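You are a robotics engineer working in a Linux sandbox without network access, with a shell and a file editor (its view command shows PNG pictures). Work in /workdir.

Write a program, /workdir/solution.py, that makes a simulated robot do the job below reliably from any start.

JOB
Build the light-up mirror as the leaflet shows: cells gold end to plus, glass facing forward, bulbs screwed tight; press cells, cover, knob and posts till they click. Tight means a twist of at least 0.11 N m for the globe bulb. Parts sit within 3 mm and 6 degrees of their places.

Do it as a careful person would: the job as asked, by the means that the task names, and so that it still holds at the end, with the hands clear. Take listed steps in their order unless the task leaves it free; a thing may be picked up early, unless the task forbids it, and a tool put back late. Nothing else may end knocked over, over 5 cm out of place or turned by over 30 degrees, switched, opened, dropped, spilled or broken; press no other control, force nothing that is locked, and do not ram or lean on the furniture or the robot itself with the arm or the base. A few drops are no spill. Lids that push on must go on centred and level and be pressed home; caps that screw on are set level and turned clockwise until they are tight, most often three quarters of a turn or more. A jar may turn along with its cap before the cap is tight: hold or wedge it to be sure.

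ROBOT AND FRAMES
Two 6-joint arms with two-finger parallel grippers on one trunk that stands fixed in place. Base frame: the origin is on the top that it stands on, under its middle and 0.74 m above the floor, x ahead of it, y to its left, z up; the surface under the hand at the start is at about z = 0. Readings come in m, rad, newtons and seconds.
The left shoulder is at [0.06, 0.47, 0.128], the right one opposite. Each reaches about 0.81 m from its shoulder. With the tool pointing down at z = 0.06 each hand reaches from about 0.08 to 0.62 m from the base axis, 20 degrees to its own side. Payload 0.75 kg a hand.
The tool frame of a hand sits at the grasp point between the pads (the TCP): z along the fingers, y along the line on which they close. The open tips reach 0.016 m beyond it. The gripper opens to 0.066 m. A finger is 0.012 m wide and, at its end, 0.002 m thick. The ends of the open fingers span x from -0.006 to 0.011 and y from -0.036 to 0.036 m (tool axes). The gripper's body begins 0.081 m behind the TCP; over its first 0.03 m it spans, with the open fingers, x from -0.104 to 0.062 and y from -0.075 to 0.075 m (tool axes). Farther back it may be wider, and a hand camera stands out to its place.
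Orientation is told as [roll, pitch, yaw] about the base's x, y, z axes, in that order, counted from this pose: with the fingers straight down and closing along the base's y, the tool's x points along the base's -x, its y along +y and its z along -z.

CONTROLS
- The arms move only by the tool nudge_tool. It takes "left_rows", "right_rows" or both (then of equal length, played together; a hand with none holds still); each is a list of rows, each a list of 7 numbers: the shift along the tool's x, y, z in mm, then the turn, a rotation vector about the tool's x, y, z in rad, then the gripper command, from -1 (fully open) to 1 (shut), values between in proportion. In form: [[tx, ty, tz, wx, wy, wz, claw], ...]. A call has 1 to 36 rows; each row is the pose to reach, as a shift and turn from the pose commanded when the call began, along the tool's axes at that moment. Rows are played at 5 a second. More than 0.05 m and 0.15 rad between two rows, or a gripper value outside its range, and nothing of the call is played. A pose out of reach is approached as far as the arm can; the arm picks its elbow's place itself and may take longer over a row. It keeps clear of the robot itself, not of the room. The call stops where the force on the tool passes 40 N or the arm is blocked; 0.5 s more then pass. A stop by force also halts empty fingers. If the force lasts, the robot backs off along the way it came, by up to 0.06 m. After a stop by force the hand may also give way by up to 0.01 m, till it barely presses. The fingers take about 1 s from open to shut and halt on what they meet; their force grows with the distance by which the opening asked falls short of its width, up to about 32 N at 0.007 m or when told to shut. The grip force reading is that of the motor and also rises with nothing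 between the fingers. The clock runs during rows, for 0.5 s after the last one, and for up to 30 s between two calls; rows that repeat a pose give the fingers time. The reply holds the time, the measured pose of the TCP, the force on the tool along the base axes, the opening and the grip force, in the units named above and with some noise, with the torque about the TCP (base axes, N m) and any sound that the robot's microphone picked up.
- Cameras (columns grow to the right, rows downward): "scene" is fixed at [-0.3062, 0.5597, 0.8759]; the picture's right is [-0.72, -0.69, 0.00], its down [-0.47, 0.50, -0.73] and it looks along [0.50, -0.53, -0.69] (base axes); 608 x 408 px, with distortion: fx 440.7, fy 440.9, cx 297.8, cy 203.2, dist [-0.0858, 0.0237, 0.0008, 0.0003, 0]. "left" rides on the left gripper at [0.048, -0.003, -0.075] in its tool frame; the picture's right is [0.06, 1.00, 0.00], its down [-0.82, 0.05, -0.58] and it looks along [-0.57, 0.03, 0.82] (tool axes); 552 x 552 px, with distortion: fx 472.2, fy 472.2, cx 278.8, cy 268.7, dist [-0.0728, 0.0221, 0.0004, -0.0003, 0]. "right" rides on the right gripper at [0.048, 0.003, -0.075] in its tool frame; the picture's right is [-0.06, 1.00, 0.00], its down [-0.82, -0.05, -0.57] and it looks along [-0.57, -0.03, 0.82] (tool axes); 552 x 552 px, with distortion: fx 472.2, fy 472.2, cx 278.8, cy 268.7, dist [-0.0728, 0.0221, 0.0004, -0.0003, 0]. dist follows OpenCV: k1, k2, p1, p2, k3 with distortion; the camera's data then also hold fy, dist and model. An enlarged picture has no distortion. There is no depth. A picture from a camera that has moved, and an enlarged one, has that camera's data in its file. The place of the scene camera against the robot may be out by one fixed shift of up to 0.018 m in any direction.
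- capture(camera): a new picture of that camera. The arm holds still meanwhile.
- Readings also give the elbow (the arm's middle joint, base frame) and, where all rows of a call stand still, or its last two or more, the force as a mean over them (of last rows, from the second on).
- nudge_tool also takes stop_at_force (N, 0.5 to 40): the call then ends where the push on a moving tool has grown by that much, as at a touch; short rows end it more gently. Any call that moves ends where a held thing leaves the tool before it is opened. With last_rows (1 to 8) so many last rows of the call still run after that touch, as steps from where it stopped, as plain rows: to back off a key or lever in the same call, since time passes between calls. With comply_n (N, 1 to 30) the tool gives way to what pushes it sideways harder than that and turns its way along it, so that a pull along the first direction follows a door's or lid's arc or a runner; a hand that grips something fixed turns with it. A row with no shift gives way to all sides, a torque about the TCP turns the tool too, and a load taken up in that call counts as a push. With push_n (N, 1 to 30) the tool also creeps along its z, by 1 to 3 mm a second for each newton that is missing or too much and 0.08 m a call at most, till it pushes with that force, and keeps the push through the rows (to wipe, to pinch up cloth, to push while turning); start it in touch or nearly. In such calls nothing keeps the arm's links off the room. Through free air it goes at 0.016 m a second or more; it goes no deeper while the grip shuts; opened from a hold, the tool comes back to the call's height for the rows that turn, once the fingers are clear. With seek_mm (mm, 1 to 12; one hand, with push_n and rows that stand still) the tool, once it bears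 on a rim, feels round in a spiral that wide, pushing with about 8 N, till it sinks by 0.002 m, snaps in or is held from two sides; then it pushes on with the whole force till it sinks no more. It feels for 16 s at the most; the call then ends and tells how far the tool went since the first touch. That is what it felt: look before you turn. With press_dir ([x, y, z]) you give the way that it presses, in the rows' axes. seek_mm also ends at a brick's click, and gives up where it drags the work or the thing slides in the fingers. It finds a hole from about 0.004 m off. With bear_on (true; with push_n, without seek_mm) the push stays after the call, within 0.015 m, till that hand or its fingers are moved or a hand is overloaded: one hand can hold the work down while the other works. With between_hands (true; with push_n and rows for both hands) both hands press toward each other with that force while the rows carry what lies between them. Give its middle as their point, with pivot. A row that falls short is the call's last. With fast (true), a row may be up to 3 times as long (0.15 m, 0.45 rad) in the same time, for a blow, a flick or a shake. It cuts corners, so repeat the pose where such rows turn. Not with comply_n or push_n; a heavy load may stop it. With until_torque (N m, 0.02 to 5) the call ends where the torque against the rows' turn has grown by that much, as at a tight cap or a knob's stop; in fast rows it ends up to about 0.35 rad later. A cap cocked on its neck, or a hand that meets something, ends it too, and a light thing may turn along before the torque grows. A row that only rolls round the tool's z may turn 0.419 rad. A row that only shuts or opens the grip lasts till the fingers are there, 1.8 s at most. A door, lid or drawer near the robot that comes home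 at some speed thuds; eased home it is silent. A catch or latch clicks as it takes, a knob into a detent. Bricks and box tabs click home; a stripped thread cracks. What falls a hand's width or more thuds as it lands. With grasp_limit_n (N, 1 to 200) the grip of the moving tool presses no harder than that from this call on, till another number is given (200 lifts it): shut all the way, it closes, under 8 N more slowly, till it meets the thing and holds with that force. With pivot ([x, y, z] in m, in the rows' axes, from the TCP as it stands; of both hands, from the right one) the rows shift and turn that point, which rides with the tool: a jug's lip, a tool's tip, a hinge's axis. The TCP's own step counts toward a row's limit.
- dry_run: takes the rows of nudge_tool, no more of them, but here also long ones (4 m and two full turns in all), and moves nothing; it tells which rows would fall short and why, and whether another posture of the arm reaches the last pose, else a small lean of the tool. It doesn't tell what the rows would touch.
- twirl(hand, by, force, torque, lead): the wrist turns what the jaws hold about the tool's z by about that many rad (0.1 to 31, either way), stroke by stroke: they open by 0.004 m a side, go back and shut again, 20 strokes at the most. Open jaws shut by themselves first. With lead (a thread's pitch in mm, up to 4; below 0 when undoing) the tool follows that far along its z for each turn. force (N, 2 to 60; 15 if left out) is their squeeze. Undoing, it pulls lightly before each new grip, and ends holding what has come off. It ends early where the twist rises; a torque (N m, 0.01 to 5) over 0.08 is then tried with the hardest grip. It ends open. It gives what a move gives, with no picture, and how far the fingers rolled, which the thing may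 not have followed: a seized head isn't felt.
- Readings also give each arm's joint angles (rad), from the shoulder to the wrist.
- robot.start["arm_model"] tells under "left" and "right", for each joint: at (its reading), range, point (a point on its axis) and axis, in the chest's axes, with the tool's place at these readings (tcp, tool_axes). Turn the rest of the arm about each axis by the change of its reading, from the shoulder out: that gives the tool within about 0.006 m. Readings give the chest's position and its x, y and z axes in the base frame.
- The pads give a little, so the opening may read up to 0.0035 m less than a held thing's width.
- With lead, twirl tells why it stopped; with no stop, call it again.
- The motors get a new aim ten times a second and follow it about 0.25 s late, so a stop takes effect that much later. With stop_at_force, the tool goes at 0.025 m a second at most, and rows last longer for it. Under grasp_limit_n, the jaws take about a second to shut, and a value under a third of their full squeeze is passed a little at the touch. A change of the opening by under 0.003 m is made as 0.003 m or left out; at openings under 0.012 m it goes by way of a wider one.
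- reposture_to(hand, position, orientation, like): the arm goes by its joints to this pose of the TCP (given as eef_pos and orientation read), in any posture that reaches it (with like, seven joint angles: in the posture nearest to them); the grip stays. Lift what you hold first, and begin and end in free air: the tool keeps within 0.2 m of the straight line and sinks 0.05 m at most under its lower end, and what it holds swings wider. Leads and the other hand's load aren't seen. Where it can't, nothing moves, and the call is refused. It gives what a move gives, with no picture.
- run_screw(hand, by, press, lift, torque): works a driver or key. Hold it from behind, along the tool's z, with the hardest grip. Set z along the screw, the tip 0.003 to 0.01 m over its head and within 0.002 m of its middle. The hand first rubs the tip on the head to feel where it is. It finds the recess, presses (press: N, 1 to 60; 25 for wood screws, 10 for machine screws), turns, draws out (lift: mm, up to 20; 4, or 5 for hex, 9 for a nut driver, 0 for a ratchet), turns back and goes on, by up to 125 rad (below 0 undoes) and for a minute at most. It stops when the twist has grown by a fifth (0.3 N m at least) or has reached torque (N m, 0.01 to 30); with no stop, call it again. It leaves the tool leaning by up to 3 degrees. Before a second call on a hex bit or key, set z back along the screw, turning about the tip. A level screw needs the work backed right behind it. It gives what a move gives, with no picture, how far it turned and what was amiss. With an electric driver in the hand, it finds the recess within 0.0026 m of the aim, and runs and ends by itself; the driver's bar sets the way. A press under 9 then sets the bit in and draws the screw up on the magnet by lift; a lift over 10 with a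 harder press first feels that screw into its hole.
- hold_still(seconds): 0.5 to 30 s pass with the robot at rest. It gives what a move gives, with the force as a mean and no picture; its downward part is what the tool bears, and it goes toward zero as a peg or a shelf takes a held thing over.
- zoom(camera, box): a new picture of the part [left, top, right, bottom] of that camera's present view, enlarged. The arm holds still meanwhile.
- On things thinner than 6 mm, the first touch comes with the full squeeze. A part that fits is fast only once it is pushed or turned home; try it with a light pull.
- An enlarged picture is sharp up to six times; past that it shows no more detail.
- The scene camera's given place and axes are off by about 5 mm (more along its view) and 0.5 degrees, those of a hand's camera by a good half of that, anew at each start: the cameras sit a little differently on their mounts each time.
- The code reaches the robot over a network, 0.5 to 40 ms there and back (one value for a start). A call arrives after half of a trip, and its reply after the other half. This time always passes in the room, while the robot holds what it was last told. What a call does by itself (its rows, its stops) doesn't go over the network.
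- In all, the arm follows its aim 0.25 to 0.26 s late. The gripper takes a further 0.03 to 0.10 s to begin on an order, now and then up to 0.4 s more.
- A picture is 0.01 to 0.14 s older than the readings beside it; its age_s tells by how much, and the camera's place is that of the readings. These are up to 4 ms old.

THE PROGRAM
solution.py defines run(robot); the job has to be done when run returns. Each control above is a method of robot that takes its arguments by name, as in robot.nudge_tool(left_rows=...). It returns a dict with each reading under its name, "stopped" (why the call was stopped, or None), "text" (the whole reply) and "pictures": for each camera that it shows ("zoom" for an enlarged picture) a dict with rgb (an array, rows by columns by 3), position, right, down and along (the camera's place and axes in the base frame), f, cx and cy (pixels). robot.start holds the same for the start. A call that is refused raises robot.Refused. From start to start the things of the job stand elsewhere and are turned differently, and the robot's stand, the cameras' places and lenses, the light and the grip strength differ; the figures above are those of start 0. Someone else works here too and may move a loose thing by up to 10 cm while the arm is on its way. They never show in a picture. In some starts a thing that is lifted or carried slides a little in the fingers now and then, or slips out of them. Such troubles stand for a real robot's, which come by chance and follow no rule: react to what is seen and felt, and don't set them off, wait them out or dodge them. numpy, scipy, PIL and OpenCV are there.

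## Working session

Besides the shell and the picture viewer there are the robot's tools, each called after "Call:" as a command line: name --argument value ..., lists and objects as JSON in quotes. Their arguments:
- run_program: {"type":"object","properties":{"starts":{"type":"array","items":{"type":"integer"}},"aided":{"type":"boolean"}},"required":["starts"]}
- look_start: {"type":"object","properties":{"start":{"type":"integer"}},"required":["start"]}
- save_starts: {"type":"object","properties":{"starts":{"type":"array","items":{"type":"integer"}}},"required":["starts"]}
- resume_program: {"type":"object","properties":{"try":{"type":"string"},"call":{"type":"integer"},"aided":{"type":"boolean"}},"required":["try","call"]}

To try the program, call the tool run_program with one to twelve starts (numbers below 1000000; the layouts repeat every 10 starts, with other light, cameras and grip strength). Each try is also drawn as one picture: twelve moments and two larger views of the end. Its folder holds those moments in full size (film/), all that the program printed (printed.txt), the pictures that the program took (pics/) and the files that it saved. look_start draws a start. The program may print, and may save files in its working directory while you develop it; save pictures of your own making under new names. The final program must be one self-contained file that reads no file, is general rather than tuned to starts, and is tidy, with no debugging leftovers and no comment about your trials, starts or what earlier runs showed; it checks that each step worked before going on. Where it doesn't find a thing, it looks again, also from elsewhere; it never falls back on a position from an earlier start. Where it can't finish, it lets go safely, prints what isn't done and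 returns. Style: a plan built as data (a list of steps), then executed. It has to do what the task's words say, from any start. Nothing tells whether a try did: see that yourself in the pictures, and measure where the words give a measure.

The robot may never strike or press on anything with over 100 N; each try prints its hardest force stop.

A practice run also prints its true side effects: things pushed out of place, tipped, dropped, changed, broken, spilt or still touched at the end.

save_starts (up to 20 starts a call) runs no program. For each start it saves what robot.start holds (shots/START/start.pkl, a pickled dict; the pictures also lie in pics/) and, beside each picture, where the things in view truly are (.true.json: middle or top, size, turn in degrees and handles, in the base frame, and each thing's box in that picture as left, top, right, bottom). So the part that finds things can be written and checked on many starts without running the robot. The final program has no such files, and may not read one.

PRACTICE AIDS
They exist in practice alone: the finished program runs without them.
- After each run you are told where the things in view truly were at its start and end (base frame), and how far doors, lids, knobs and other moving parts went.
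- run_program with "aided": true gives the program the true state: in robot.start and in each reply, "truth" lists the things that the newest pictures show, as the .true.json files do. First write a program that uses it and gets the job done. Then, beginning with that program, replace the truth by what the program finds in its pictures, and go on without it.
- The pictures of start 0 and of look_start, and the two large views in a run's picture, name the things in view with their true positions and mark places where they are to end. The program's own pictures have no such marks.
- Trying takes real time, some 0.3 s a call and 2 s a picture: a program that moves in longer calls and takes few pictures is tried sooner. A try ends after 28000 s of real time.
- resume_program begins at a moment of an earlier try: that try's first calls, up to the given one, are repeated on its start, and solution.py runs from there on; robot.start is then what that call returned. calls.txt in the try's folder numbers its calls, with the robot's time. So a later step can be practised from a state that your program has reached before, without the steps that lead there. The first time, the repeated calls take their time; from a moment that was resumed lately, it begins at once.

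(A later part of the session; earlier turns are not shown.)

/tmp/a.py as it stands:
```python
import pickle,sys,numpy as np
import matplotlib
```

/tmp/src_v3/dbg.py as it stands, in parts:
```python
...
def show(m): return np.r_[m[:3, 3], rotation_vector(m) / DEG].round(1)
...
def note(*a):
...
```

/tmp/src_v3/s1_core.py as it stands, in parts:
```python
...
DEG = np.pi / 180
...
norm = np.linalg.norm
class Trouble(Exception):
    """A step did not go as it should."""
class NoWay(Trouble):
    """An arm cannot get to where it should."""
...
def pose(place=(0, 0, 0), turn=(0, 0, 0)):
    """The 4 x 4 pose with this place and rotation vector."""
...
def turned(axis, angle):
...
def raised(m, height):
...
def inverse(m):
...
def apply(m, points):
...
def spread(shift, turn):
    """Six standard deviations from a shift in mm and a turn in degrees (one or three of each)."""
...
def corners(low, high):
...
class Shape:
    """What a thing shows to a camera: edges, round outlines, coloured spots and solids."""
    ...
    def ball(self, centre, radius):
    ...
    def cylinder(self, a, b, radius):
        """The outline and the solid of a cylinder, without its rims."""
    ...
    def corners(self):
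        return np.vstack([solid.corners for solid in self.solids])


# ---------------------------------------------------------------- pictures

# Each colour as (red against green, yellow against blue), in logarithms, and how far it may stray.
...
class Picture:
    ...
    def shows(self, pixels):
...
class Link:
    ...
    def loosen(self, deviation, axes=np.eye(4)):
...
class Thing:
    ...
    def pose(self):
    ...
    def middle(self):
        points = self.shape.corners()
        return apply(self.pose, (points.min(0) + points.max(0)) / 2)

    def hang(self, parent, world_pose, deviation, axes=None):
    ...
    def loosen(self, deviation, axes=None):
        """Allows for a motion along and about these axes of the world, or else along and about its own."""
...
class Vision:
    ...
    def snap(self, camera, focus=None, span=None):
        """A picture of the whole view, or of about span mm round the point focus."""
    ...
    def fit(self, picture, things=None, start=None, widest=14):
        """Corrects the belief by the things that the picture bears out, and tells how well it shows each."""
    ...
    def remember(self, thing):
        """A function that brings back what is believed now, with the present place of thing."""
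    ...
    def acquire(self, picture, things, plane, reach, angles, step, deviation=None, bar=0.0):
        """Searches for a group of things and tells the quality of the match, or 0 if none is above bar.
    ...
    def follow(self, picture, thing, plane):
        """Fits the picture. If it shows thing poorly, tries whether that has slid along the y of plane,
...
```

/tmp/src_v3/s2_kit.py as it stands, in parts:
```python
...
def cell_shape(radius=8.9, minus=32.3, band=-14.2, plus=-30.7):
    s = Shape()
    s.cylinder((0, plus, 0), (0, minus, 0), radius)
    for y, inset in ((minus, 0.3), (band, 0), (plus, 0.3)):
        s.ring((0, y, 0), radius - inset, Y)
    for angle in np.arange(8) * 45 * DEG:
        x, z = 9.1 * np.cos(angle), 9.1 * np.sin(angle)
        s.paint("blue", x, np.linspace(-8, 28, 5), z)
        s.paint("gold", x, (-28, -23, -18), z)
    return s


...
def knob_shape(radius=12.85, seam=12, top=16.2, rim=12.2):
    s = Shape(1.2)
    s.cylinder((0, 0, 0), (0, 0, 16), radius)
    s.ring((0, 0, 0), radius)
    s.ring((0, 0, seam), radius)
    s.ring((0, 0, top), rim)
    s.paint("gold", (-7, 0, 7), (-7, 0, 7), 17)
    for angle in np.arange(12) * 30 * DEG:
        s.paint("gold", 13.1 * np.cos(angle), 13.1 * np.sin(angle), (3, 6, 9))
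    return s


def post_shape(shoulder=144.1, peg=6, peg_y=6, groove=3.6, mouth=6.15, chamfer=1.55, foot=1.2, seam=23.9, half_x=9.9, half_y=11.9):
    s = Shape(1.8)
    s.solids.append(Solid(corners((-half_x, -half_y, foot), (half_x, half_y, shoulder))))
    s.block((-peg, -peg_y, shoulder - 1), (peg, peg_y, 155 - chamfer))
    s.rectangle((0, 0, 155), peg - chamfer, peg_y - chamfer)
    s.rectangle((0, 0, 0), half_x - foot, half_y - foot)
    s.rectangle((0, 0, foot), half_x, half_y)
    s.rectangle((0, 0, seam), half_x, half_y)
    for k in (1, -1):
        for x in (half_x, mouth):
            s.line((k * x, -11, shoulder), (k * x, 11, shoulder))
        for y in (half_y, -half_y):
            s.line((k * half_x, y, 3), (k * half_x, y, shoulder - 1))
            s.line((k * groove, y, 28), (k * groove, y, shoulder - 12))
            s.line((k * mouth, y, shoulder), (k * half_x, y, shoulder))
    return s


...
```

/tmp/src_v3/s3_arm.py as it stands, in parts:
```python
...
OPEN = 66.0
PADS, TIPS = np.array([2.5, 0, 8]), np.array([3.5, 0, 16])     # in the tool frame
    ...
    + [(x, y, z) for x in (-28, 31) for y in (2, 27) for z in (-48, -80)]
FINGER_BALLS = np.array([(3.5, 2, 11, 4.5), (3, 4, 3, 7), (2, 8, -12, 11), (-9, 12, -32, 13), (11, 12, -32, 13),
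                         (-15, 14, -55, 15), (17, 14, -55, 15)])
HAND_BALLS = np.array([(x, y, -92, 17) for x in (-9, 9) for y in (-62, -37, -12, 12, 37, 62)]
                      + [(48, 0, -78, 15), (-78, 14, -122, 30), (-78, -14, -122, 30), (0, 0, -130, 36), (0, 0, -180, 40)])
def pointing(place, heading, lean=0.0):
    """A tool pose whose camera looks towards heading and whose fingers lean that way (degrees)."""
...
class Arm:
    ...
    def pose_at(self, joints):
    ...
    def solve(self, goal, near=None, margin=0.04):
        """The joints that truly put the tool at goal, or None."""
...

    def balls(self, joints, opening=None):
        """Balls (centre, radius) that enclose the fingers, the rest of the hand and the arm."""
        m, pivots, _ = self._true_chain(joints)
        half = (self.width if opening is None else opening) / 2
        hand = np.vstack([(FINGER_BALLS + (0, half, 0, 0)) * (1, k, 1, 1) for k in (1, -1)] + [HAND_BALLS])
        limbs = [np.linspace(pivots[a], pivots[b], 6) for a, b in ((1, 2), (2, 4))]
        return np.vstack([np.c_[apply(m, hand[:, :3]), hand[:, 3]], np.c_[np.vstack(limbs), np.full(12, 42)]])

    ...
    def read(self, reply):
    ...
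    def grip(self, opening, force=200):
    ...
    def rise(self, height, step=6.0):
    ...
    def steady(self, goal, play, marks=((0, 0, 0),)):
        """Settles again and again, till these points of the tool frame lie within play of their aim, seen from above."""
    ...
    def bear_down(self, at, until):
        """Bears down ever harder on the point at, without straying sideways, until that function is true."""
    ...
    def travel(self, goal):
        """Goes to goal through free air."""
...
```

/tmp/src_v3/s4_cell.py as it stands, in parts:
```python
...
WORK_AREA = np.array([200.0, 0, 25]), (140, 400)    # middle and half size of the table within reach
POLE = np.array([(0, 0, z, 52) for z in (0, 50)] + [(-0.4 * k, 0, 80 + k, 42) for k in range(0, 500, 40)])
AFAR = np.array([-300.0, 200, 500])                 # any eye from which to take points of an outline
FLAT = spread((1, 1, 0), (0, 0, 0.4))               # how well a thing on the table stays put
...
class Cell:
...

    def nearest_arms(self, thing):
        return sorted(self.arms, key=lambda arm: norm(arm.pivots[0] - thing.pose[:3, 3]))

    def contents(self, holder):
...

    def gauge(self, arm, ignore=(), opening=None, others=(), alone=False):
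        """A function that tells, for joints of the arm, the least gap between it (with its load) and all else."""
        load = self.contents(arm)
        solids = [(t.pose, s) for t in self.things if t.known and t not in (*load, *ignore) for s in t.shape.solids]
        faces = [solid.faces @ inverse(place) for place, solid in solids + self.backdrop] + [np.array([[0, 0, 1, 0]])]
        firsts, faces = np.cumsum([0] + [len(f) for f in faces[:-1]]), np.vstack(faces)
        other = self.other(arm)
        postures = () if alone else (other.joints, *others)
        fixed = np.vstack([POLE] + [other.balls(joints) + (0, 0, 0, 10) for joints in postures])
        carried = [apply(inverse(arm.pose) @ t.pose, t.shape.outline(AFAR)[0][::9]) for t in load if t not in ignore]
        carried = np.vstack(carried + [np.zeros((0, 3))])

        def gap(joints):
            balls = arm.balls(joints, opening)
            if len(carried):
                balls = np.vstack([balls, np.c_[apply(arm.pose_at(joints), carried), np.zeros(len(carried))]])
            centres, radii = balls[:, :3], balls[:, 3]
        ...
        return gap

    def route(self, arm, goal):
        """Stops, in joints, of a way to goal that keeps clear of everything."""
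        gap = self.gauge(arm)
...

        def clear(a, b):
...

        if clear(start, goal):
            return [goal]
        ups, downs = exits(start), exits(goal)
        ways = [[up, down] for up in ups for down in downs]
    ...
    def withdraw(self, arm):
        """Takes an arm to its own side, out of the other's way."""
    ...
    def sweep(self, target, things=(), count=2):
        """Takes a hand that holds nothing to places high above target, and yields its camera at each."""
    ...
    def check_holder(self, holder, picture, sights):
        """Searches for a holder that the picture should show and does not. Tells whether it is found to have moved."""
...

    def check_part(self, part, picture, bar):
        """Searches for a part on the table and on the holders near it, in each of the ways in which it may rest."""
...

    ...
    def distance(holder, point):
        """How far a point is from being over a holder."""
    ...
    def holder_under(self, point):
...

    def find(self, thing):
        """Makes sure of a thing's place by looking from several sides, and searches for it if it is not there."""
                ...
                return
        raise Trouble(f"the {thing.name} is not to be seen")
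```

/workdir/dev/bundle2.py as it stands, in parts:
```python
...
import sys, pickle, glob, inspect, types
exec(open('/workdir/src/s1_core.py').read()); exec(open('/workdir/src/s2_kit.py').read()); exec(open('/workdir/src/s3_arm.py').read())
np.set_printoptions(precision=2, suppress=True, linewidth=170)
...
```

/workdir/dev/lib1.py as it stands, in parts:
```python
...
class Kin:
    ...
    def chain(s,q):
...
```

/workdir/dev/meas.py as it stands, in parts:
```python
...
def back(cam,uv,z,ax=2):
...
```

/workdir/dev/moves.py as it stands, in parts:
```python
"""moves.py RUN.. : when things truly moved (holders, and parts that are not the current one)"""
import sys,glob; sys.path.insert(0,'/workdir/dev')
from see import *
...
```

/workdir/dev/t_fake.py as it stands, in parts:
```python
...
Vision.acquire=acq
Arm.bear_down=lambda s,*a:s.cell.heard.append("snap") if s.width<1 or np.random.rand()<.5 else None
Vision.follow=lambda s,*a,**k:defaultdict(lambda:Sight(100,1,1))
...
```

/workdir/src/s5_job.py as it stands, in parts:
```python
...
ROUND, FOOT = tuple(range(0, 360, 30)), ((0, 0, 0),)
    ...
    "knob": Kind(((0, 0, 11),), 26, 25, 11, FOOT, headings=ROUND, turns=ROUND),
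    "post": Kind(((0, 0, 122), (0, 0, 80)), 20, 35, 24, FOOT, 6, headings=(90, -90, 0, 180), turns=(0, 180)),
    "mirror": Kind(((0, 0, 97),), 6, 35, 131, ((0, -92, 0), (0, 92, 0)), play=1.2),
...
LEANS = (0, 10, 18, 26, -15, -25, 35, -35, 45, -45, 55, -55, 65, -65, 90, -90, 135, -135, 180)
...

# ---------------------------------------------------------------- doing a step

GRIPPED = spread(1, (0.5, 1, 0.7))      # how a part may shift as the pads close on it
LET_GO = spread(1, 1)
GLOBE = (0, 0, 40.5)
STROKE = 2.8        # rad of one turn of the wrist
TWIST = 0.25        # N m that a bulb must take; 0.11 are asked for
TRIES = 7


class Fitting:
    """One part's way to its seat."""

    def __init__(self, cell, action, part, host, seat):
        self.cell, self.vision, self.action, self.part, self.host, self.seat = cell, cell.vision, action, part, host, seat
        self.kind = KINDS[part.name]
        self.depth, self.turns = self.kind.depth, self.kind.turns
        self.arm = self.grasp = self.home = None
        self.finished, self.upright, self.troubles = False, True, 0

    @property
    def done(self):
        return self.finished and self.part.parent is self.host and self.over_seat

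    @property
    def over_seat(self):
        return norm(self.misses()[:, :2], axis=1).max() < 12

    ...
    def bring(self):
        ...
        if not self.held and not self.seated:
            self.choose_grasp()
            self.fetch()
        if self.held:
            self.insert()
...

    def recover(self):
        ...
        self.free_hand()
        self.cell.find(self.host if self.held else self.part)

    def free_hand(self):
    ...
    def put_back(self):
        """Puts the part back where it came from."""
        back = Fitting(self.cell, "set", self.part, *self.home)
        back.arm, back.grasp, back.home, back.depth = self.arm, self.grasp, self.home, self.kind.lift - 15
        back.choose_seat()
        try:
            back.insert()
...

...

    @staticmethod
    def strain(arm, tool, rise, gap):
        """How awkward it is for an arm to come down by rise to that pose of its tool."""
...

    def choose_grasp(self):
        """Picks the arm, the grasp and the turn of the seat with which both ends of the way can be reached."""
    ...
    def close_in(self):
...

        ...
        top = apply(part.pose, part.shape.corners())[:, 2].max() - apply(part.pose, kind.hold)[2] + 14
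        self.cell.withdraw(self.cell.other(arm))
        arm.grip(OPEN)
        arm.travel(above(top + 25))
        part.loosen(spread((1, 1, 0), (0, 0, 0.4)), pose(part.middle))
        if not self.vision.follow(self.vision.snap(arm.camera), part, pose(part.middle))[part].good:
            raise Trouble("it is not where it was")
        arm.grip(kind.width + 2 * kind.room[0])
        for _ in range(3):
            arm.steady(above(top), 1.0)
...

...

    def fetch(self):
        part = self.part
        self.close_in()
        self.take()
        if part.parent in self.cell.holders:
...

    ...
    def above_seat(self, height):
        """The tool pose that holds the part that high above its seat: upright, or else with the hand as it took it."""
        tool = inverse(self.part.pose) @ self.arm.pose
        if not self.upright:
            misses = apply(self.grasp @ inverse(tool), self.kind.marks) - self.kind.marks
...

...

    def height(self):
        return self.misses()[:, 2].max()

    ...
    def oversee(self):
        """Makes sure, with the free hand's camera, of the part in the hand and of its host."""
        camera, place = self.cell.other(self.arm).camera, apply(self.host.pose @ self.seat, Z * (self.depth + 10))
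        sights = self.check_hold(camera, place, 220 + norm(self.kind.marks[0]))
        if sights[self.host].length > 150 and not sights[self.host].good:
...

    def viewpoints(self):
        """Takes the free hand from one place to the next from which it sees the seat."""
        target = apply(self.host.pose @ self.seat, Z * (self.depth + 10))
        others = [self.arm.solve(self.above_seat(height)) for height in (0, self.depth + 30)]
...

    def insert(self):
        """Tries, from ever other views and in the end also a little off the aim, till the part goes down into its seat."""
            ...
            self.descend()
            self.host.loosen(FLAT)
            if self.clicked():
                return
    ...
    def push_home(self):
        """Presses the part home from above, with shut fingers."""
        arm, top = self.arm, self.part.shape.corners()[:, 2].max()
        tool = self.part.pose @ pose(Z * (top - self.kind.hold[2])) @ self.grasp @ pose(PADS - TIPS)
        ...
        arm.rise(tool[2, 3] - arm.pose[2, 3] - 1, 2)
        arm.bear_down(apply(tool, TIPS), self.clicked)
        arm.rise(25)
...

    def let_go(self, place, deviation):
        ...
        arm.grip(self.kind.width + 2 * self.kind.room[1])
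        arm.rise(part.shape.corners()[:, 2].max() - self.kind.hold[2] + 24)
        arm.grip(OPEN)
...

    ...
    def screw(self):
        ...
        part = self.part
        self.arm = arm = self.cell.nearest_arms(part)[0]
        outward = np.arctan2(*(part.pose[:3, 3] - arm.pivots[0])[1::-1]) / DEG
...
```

```bash
cd /workdir; cat > dev/sub.py <<'E'
def sub(f,old,new):
    s=open(f).read(); assert s.count(old)==1,(f,s.count(old),old[:70]); open(f,'w').write(s.replace(old,new))
def between(f,start,end,new):
    s=open(f).read(); assert s.count(start)==1,(f,s.count(start),start); i=s.index(start); e=s.index(end,i); open(f,'w').write(s[:i]+new+s[e:])
c,a,j,k,kit=['/workdir/src/'+n for n in('s4_cell.py','s3_arm.py','s5_job.py','s1_core.py','s2_kit.py')]
E
cat > /tmp/e.py <<'E'
import sys; sys.path.insert(0,'/workdir/dev')
from sub import *
sub(j,'(0, 0, 80)), 20,','(0, 0, 80)), 22,')
sub(j,'''# ---------------------------------------------------------------- doing a step
''','''# ---------------------------------------------------------------- doing a step

@dataclass
class Way:
    """A way to take a part somewhere."""
    cost: float
    arm: Arm
    grasp: np.ndarray       # the tool's pose in the part's frame
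    opening: float
    end: np.ndarray


def fingertip(tool):
    """The height of the lowest corner of the fingertips."""
    return apply(tool, TIPS)[2] - 6 * abs(tool[2, 0])


def strain(arm, tool, rise, gap):
    """How awkward it is for an arm to come down by rise to that pose of its tool."""
    if abs(tool[2, 1]) > 0.25 or tool[2, 2] > -0.4:
        return np.inf
    low, high = (arm.solve(raised(tool, height), margin=0.08) for height in (0, rise))
    if low is None or high is None or (gaps := np.array([gap(low), gap(high)])).min() < 0.5:
        return np.inf
    return 3 * np.arccos(-tool[2, 2].clip(-1)) + abs(low[5]) / 2 + (12 - gaps).clip(0).sum() / 8 + 2 * max(0, 0.9 - high[2])

''')
sub(j,'''            self.choose_grasp()
            self.fetch()
''','''            way = self.way_to_seat(self.part.pose) or self.rearrange()
            self.seat, self.upright = inverse(self.host.pose) @ way.end, True
            self.fetch(way)
''')
between(j,'    @staticmethod\n    def strain','        self.cell.withdraw(self.cell.other(arm))\n        arm.grip(OPEN)','''    def grasps(self, place):
        """The tool poses that hold the part where it has that pose, clear of what it lies on, each with a cost."""
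        floor = apply(place, self.part.shape.corners())[:, 2].min() + 1.5
        for (rank, hold), lean, heading in product(enumerate(self.kind.holds), LEANS, self.kind.headings):
            tool = place @ pointing(hold, heading, lean) @ pose(-PADS)
            yield 1.5 * rank, raised(tool, max(0, floor - fingertip(tool)))

    def best_way(self, place, ends, rise):
        """The least awkward way to take the part from place and lower it by rise to one of these poses, or None."""
        kind, cell, best = self.kind, self.cell, None
        for room, arm in product((kind.room[0], 3), cell.nearest_arms(place)):
            opening = kind.width + 2 * room
            at_start = cell.gauge(arm, [self.part], opening, alone=True)
            at_end = cell.gauge(arm, [self.part], kind.width + 4, alone=True, tips=False)
            starts = [(cost + strain(arm, tool, kind.lift + 10, at_start), tool) for cost, tool in self.grasps(place)]
            for cost, tool in sorted(starts, key=lambda start: start[0]):
                grasp = inverse(place) @ tool
                for end in ends if cost < (best.cost if best else np.inf) else ():
                    total = cost + strain(arm, end @ grasp, rise, at_end)
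                    if total < (best.cost if best else np.inf):
                        best = Way(total, arm, grasp, opening, end)
            if best:
                break
        return best

    def way_to_seat(self, place):
        return self.best_way(place, [self.host.pose @ self.seat @ turned(Z, turn * DEG) for turn in self.turns], self.depth + 40)

    def rearrange(self):
        """Lays the part down in a place from which there is a way to its seat, and tells that way."""
        part, offers = self.part, []
        for holder, place in self.cell.free_places(part) if self.best_way(part.pose, [part.pose], 0) else ():
            if (onward := self.way_to_seat(place)) and (way := self.best_way(part.pose, [place], 40)):
                offers.append((way.cost + 2 * onward.cost, way, holder))
            if len(offers) == 8:
                break
        if offers:
            _, way, holder = min(offers, key=lambda offer: offer[0])
            note("rearrange", len(offers), holder.name, show(way.end))
            self.fetch(way)
            self.home = holder, inverse(holder.pose) @ way.end
            self.put_back()
            self.cell.find(part)
        if not (way := self.way_to_seat(part.pose)):
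            raise Trouble("no grasp is within reach")
        return way

    def headroom(self, tool):
        """How far the tool must rise for its fingertips to be clear above the part."""
        return apply(self.part.pose, self.part.shape.corners())[:, 2].max() - fingertip(tool) + 6

    def close_in(self, opening):
        """Brings the open fingers round the part."""
        part, arm = self.part, self.arm

        def above(height):
            return raised(part.pose @ self.grasp, height)
        top = self.headroom(above(0))
''')
sub(j,'''        if not self.vision.follow(self.vision.snap(arm.camera), part, pose(part.middle))[part].good:
            raise Trouble("it is not where it was")
        arm.grip(kind.width + 2 * kind.room[0])
''','''        sight = self.vision.follow(self.vision.snap(arm.camera), part, pose(part.middle))[part]
        if not sight.good or (sight.quality < 0.45 and not self.troubles):
            raise Trouble("it is not as it was")
        arm.grip(opening)
''')
sub(j,'''    def fetch(self):
        part = self.part
        self.close_in()
''','''    def fetch(self, way):
        part, self.arm, self.grasp = self.part, way.arm, way.grasp
        note("grasp", way.arm.side, f"{np.arccos(-(part.pose @ way.grasp)[2, 2].clip(-1)) / DEG:.0f}/{np.arccos(-(way.end @ way.grasp)[2, 2].clip(-1)) / DEG:.0f}", way.cost, way.opening, show(way.grasp), show(self.seat))
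        self.close_in(way.opening)
''')
between(j,'''        tool = inverse(self.part.pose) @ self.arm.pose
        if not self.upright''','    def height(self)','''        seat, tool = self.host.pose @ self.seat, inverse(self.part.pose) @ self.arm.pose
        if self.upright:
            return raised(seat @ tool, height)
        misses = apply(seat @ self.grasp @ inverse(tool), self.kind.marks) - apply(seat, self.kind.marks)
        return pose(-np.r_[misses[:, :2].mean(0), misses[:, 2].min() - height]) @ seat @ self.grasp

    def choose_seat(self):
        """Finds a turn of the seat that can be reached with the part as it sits in the fingers now."""
        gap, seat = self.cell.gauge(self.arm, [self.part], alone=True, tips=False), self.seat
        for self.upright, turn in product((True, False), self.turns):
            self.seat = seat @ turned(Z, turn * DEG)
            if strain(self.arm, self.above_seat(0), self.depth + 25, lambda joints: gap(joints) + 2) < np.inf:
                return True
        self.seat = seat
        return False

    def misses(self):
        """How far each of the part's marks is from where it belongs."""
        return apply(self.part.pose, self.kind.marks) - apply(self.host.pose @ self.seat, self.kind.marks)

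''')
sub(j,'''apply(self.host.pose @ self.seat, Z * (self.depth + 10))
        sights''','''(self.host.pose @ self.seat)[:3, 3] + Z * (self.depth + 10)
        sights''')
sub(j,'''target = apply(self.host.pose @ self.seat, Z * (self.depth + 10))''','''target = (self.host.pose @ self.seat)[:3, 3] + Z * (self.depth + 10)''')
sub(j,'''            self.host.loosen(FLAT)
''','''            self.host.loosen(FLAT * (self.host is not self.cell.table))
''')
between(j,'''        arm, top = self.arm, self.part.shape.corners()[:, 2].max()''','''        arm.bear_down(apply(tool, TIPS)''','''        arm, top = self.arm, apply(self.part.pose, Z * self.part.shape.corners()[:, 2].max())
        gap = self.cell.gauge(arm, [self.part], 0, alone=True, tips=False)
        tools = [pointing(top, heading, lean) @ pose(-TIPS) for heading in ROUND for lean in (0, 10, 20)]
        tool = min(tools, key=lambda tool: strain(arm, tool, 25, gap))
        arm.grip(0)
        arm.travel(raised(tool, 25))
        arm.steady(raised(tool, self.kind.shy + 2), 1.5)
        arm.rise(tool[2, 3] - arm.pose[2, 3] - 1, 2)
''')
sub(j,'''arm.rise(part.shape.corners()[:, 2].max() - self.kind.hold[2] + 24)''','''arm.rise(self.headroom(arm.pose) + 10)''')
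sub(j,'''self.cell.nearest_arms(part)[0]''','''self.cell.nearest_arms(part.pose)[0]''')
sub(j,'''        self.close_in()
''','''        self.close_in(self.kind.width + 2 * self.kind.room[0])
''')
sub(j,'''        back.arm, back.grasp, back.home, back.depth = self.arm, self.grasp, self.home, self.kind.lift - 15
''','''        back.arm, back.grasp, back.home, back.depth = self.arm, self.grasp, self.home, self.kind.lift - 15
        back.turns = (0,)
''')
sub(j,'''        self.cell.find(self.host if self.held else self.part)
''','''        self.cell.find(self.host if self.held else self.part)
''')
# cell
sub(c,'''    def nearest_arms(self, thing):
        return sorted(self.arms, key=lambda arm: norm(arm.pivots[0] - thing.pose[:3, 3]))''','''    def nearest_arms(self, place):
        return sorted(self.arms, key=lambda arm: norm(arm.pivots[0] - place[:3, 3]))''')
between(c,'    def gauge(','    def route(','''    def clearance(self, ignore, balls=POLE):
        """A function that tells about how far each of some points is from the nearest thing or ball."""
        solids = [(t.pose, solid) for t in self.things if t.known and t not in ignore for solid in t.shape.solids]
        faces = [solid.faces @ inverse(place) for place, solid in solids + self.backdrop] + [np.array([[0, 0, 0, np.inf]])]
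        firsts, faces = np.cumsum([0] + [len(f) for f in faces[:-1]]), np.vstack(faces)

        def distances(points):
            to_solids = np.maximum.reduceat(points @ faces[:, :3].T + faces[:, 3], firsts, axis=1).min(1)
            return np.minimum(to_solids, (cdist(points, balls[:, :3]) - balls[:, 3]).min(1))
        return distances

    def gauge(self, arm, ignore=(), opening=None, others=(), alone=False, tips=True):
        """A function that tells, for joints of the arm, the least gap between it (with its load) and all else."""
        load, other = self.contents(arm), self.other(arm)
        postures = () if alone else (other.joints, *others)
        distances = self.clearance([*load, *ignore], np.vstack([POLE] + [other.balls(j) + (0, 0, 0, 10) for j in postures]))
        carried = [apply(inverse(arm.pose) @ t.pose, t.shape.outline(AFAR)[0][::9]) for t in load if t not in ignore]
        carried = np.vstack(carried + [np.zeros((0, 3))])

        def gap(joints):
            balls = arm.balls(joints, opening, tips)
            if len(carried):
                balls = np.vstack([balls, np.c_[apply(arm.pose_at(joints), carried), np.zeros(len(carried))]])
            return (np.minimum(distances(balls[:, :3]), balls[:, 2]) - balls[:, 3]).min()
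        return gap

''')
sub(c,'''        if clear(start, goal):
            return [goal]
''','''        if gap(goal) < -3:
            raise NoWay(f"the {arm.side} arm has no room")
        if clear(start, goal):
            return [goal]
''')
between(c,'    def check_part(','    @staticmethod\n    def distance','''    def resting_pose(self, part, rest, holder, spot, angle=0.0):
        """The pose of a part that rests in that way on a holder, with its middle over spot."""
        place = turned(Z, angle) @ pose(turn=np.array(rest) * DEG)
        points = apply(place, part.shape.corners())
        top = 0 if holder is self.table else holder.shape.corners()[:, 2].max()
        return pose(np.r_[spot[:2] - apply(place, part.shape.middle())[:2], top - points[:, 2].min()]) @ place

    def free_places(self, part):
        """Poses, picked by chance, in which a part could rest clear of all else, each with what it would rest on."""
        middle, reach = WORK_AREA
        rests, outline = part.shape.rests, part.shape.outline(AFAR)[0][::9]
        distances = {holder: self.clearance([part, holder]) for holder in (self.table, *self.holders[1:])}
        for _ in range(1500):
            spot = middle + self.chance.uniform(-0.9, 0.9, 3) * (*reach, 0)
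            holder = self.holder_under(spot)
            place = self.resting_pose(part, rests[self.chance.integers(len(rests))], holder, spot, self.chance.uniform(0, 7))
            points = apply(place, outline)
            if holder in distances and distances[holder](points).min() > 20:
                if all(self.holder_under(spot + 1.2 * (point - spot)) is holder for point in points[::3]):
                    yield holder, place

    def check_part(self, part, picture, spot, bar):
        """Searches for a part on the table and on the holders near spot, in each of the ways in which it may rest."""
        undo, results = self.vision.remember(part), []
        radius = norm(part.shape.corners() - part.shape.middle(), axis=1).max()
        angles = np.linspace(0, 2 * np.pi, max(16, int(radius * 0.9)), endpoint=False)
        for rest, holder in product(part.shape.rests, [self.table] + self.holders):
            if holder is not self.table and self.distance(holder, spot) > 140:
                continue
            part.hang(holder, self.resting_pose(part, rest, holder, spot), FLAT)
            deviation = spread((4, 4, 1.5), (3, 3, 5))
            quality = self.vision.acquire(picture, [part], pose(part.middle), 150, angles, 4, deviation)
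            if quality > bar and self.holder_under(part.middle) is holder:
                results.append((quality, self.vision.remember(part)))
            undo()
        quality, adopt = max(results, key=lambda result: result[0], default=(0, undo))
        adopt()
        return quality > 0

''')
between(c,'    def find(self, thing):','        raise Trouble(f"the {thing.name} is not to be seen")','''    def shows(self, picture, thing, spot):
        """Whether the picture shows a thing at its believed place or, on searching, near spot."""
        sights = self.vision.fit(picture)
        if any([self.check_holder(holder, picture, sights) for holder in self.holders]):
            sights = self.vision.fit(picture)
        sight = sights[thing]
        if sight.good and (sight.quality > 0.6 or not thing.shape.rests):
            return True
        return self.check_part(thing, picture, spot, max(0.55, sight.quality + 0.15)) or sight.good

    def find(self, thing):
        """Makes sure of a thing's place by looking from several sides, and if need be all over the table."""
        places = [(thing.middle, 4)] + [(WORK_AREA[0] + (x, y, 0), 2) for y in (-130, 130, -330, 330) for x in (-70, 70)]
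        for spot, count in places:
            for camera in chain(self.sweep(spot, [thing] if count > 2 else [], count), [self.scene]):
                if self.shows(self.vision.snap(camera, *((spot, 350) if camera is self.scene else ())), thing, spot):
                    for arm in self.arms:
                        if not self.contents(arm):
                            self.withdraw(arm)
                    return
''')
sub(k,'''        return np.vstack([solid.corners for solid in self.solids])
''','''        return np.vstack([solid.corners for solid in self.solids])

    def middle(self):
        return (self.corners().min(0) + self.corners().max(0)) / 2
''')
sub(k,'''        points = self.shape.corners()
        return apply(self.pose, (points.min(0) + points.max(0)) / 2)
''','''        return apply(self.pose, self.shape.middle())
''')
sub(a,'''    def balls(self, joints, opening=None):''','''    def balls(self, joints, opening=None, tips=True):''')
sub(a,'''        hand = np.vstack([(FINGER_BALLS + (0, half, 0, 0)) * (1, k, 1, 1) for k in (1, -1)] + [HAND_BALLS])
''','''        finger = np.vstack([TIP_BALLS, FINGER_BALLS]) if tips else FINGER_BALLS
        hand = np.vstack([(finger + (0, half, 0, 0)) * (1, k, 1, 1) for k in (1, -1)] + [HAND_BALLS])
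''')
between(a,'FINGER_BALLS = np.array','HAND_BALLS = ','''TIP_BALLS = np.array([(3.5, 2, 11, 4.5), (3, 4, 3, 7), (2, 8, -12, 11)])
FINGER_BALLS = np.array([(-9, 12, -32, 13), (11, 12, -32, 13), (-15, 14, -55, 15), (17, 14, -55, 15)])
''')
sub(kit,'''    s = Shape(1.2)
    s.cylinder((0, 0, 0), (0, 0, 16), radius)''','''    s = Shape(1.2, ((0, 0, 0), (180, 0, 0), (90, 0, 0)))
    s.cylinder((0, 0, 0), (0, 0, 16), radius)''')
sub(kit,'s = Shape(1.8)','s = Shape(1.8, ((0, 0, 0), (90, 0, 0), (0, 90, 0)))')
sub(kit,'''    s = Shape(1.2)
    s.ball''','''    s = Shape(1.2, ((74, 0, 0),))
    s.ball''')
sub(kit,'''    s = Shape()
    s.cylinder((-half''','''    s = Shape(1.5, ((0, 90, 0), (0, -90, 0)))
    s.cylinder((-half''')
E
python /tmp/e.py;  export OMP_NUM_THREADS=1 OPENBLAS_NUM_THREADS=1; sed -i 's/Arm.bear_down=lambda s,\*a:s.cell.heard.append("snap") if s.width<1 or np.random.rand()<.5 else None/Arm.bear_down=lambda s,*a:s.cell.heard.append("snap") if s.opening<1 and not s.cell.contents(s) or np.random.rand()<.5 else None/' dev/t_fake.py; (python dev/t_fake.py 1 10 11 12 13 > /tmp/f1.txt 2>&1) & python dev/t_fake.py 1 15 16 17 19 > /tmp/f2.txt 2>&1; wait; cat /tmp/f1.txt /tmp/f2.txt | sed "s/'//g; s/right/R/g; s/left/L/g" | cut -c1-220
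```

```text
magnifier: the L arm has no free way
magnifier: the L arm has no free way
magnifier: the L arm has no free way
magnifier: the L arm has no free way
magnifier: the L arm has no free way
magnifier: the L arm has no free way
magnifier: the L arm has no free way
giving up: the magnifier cannot be fitted
not done: set magnifier
real 37 pics 0
10 934.7 [R 0/0, R 0/0, R 0/0, R 0/0, L 18/18, L 0/0, L 10/10, L 0/0, R 26/26, R 10/10, R 0/0, R 0/0, L 15/15]
magnifier: the L arm has no free way
the mirror is built
real 25 pics 0
11 945.8 [R 0/0, R 0/0, R 0/0, R 0/0, L 18/18, L 0/0, L 10/10, L 0/0, R 26/26, R 10/10, R 0/0, R 0/0, L 15/15]
the mirror is built
real 22 pics 0
12 924.8 [R 0/0, R 0/0, R 0/0, R 0/0, L 18/18, L 0/0, L 10/10, L 0/0, R 26/26, R 10/10, R 0/0, R 0/0, L 26/26]
the mirror is built
real 20 pics 0
13 929.0 [R 0/0, R 0/0, R 0/0, R 0/0, L 18/18, L 0/0, L 10/10, L 0/0, R 26/26, R 10/10, R 0/0, R 0/0, L 15/15]
magnifier: the L arm has no free way
the mirror is built
real 25 pics 0
15 961.8 [R 0/0, R 0/0, R 0/0, R 0/0, L 18/18, L 0/0, L 10/10, L 0/0, R 26/26, R 10/10, R 0/0, R 0/0, L 15/15]
the mirror is built
real 22 pics 0
16 956.5 [R 0/0, R 0/0, R 0/0, R 0/0, L 18/18, L 0/0, L 10/10, L 0/0, R 26/26, R 10/10, R 0/0, R 0/0, L 15/15]
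rail: the L arm has no free way
rail: the L arm has no free way
rail: the L arm has no free way
rail: the L arm has no free way
rail: the L arm has no free way
rail: the L arm has no free way
rail: the L arm has no free way
giving up: the rail cannot be fitted
not done: set rail, set bulb, screw bulb, set bulb, screw bulb, set bulb, screw bulb, set bulb, screw bulb, set magnifier
real 15 pics 0
17 587.7 [R 0/0, R 0/0, R 0/0, R 0/0, L 18/18, L 0/0, L 10/10, L 0/0]
magnifier: the L arm has no free way
magnifier: the L arm has no free way
the mirror is built
real 26 pics 0
19 941.7 [R 0/0, R 0/0, R 0/0, R 0/0, L 18/18, L 0/0, L 10/10, L 0/0, R 26/26, R 10/10, R 0/0, R 0/0, L 15/15]
```

```bash
cd /workdir && wc -l src/*.py && cat build.sh
```

```text
   122 src/dbg.py
     2 src/only.py
   629 src/s1_core.py
   146 src/s2_kit.py
   309 src/s3_arm.py
   302 src/s4_cell.py
   568 src/s5_job.py
  2078 total
#!/bin/sh
# build.sh            -> final solution.py ; build.sh a.py b.py -> with dev files appended
cd /workdir
if [ $# -eq 0 ]; then cat src/s[0-9]_*.py | grep -v '^ *note(' > solution.py; else cat src/s[0-9]_*.py "$@" > solution.py; fi
```

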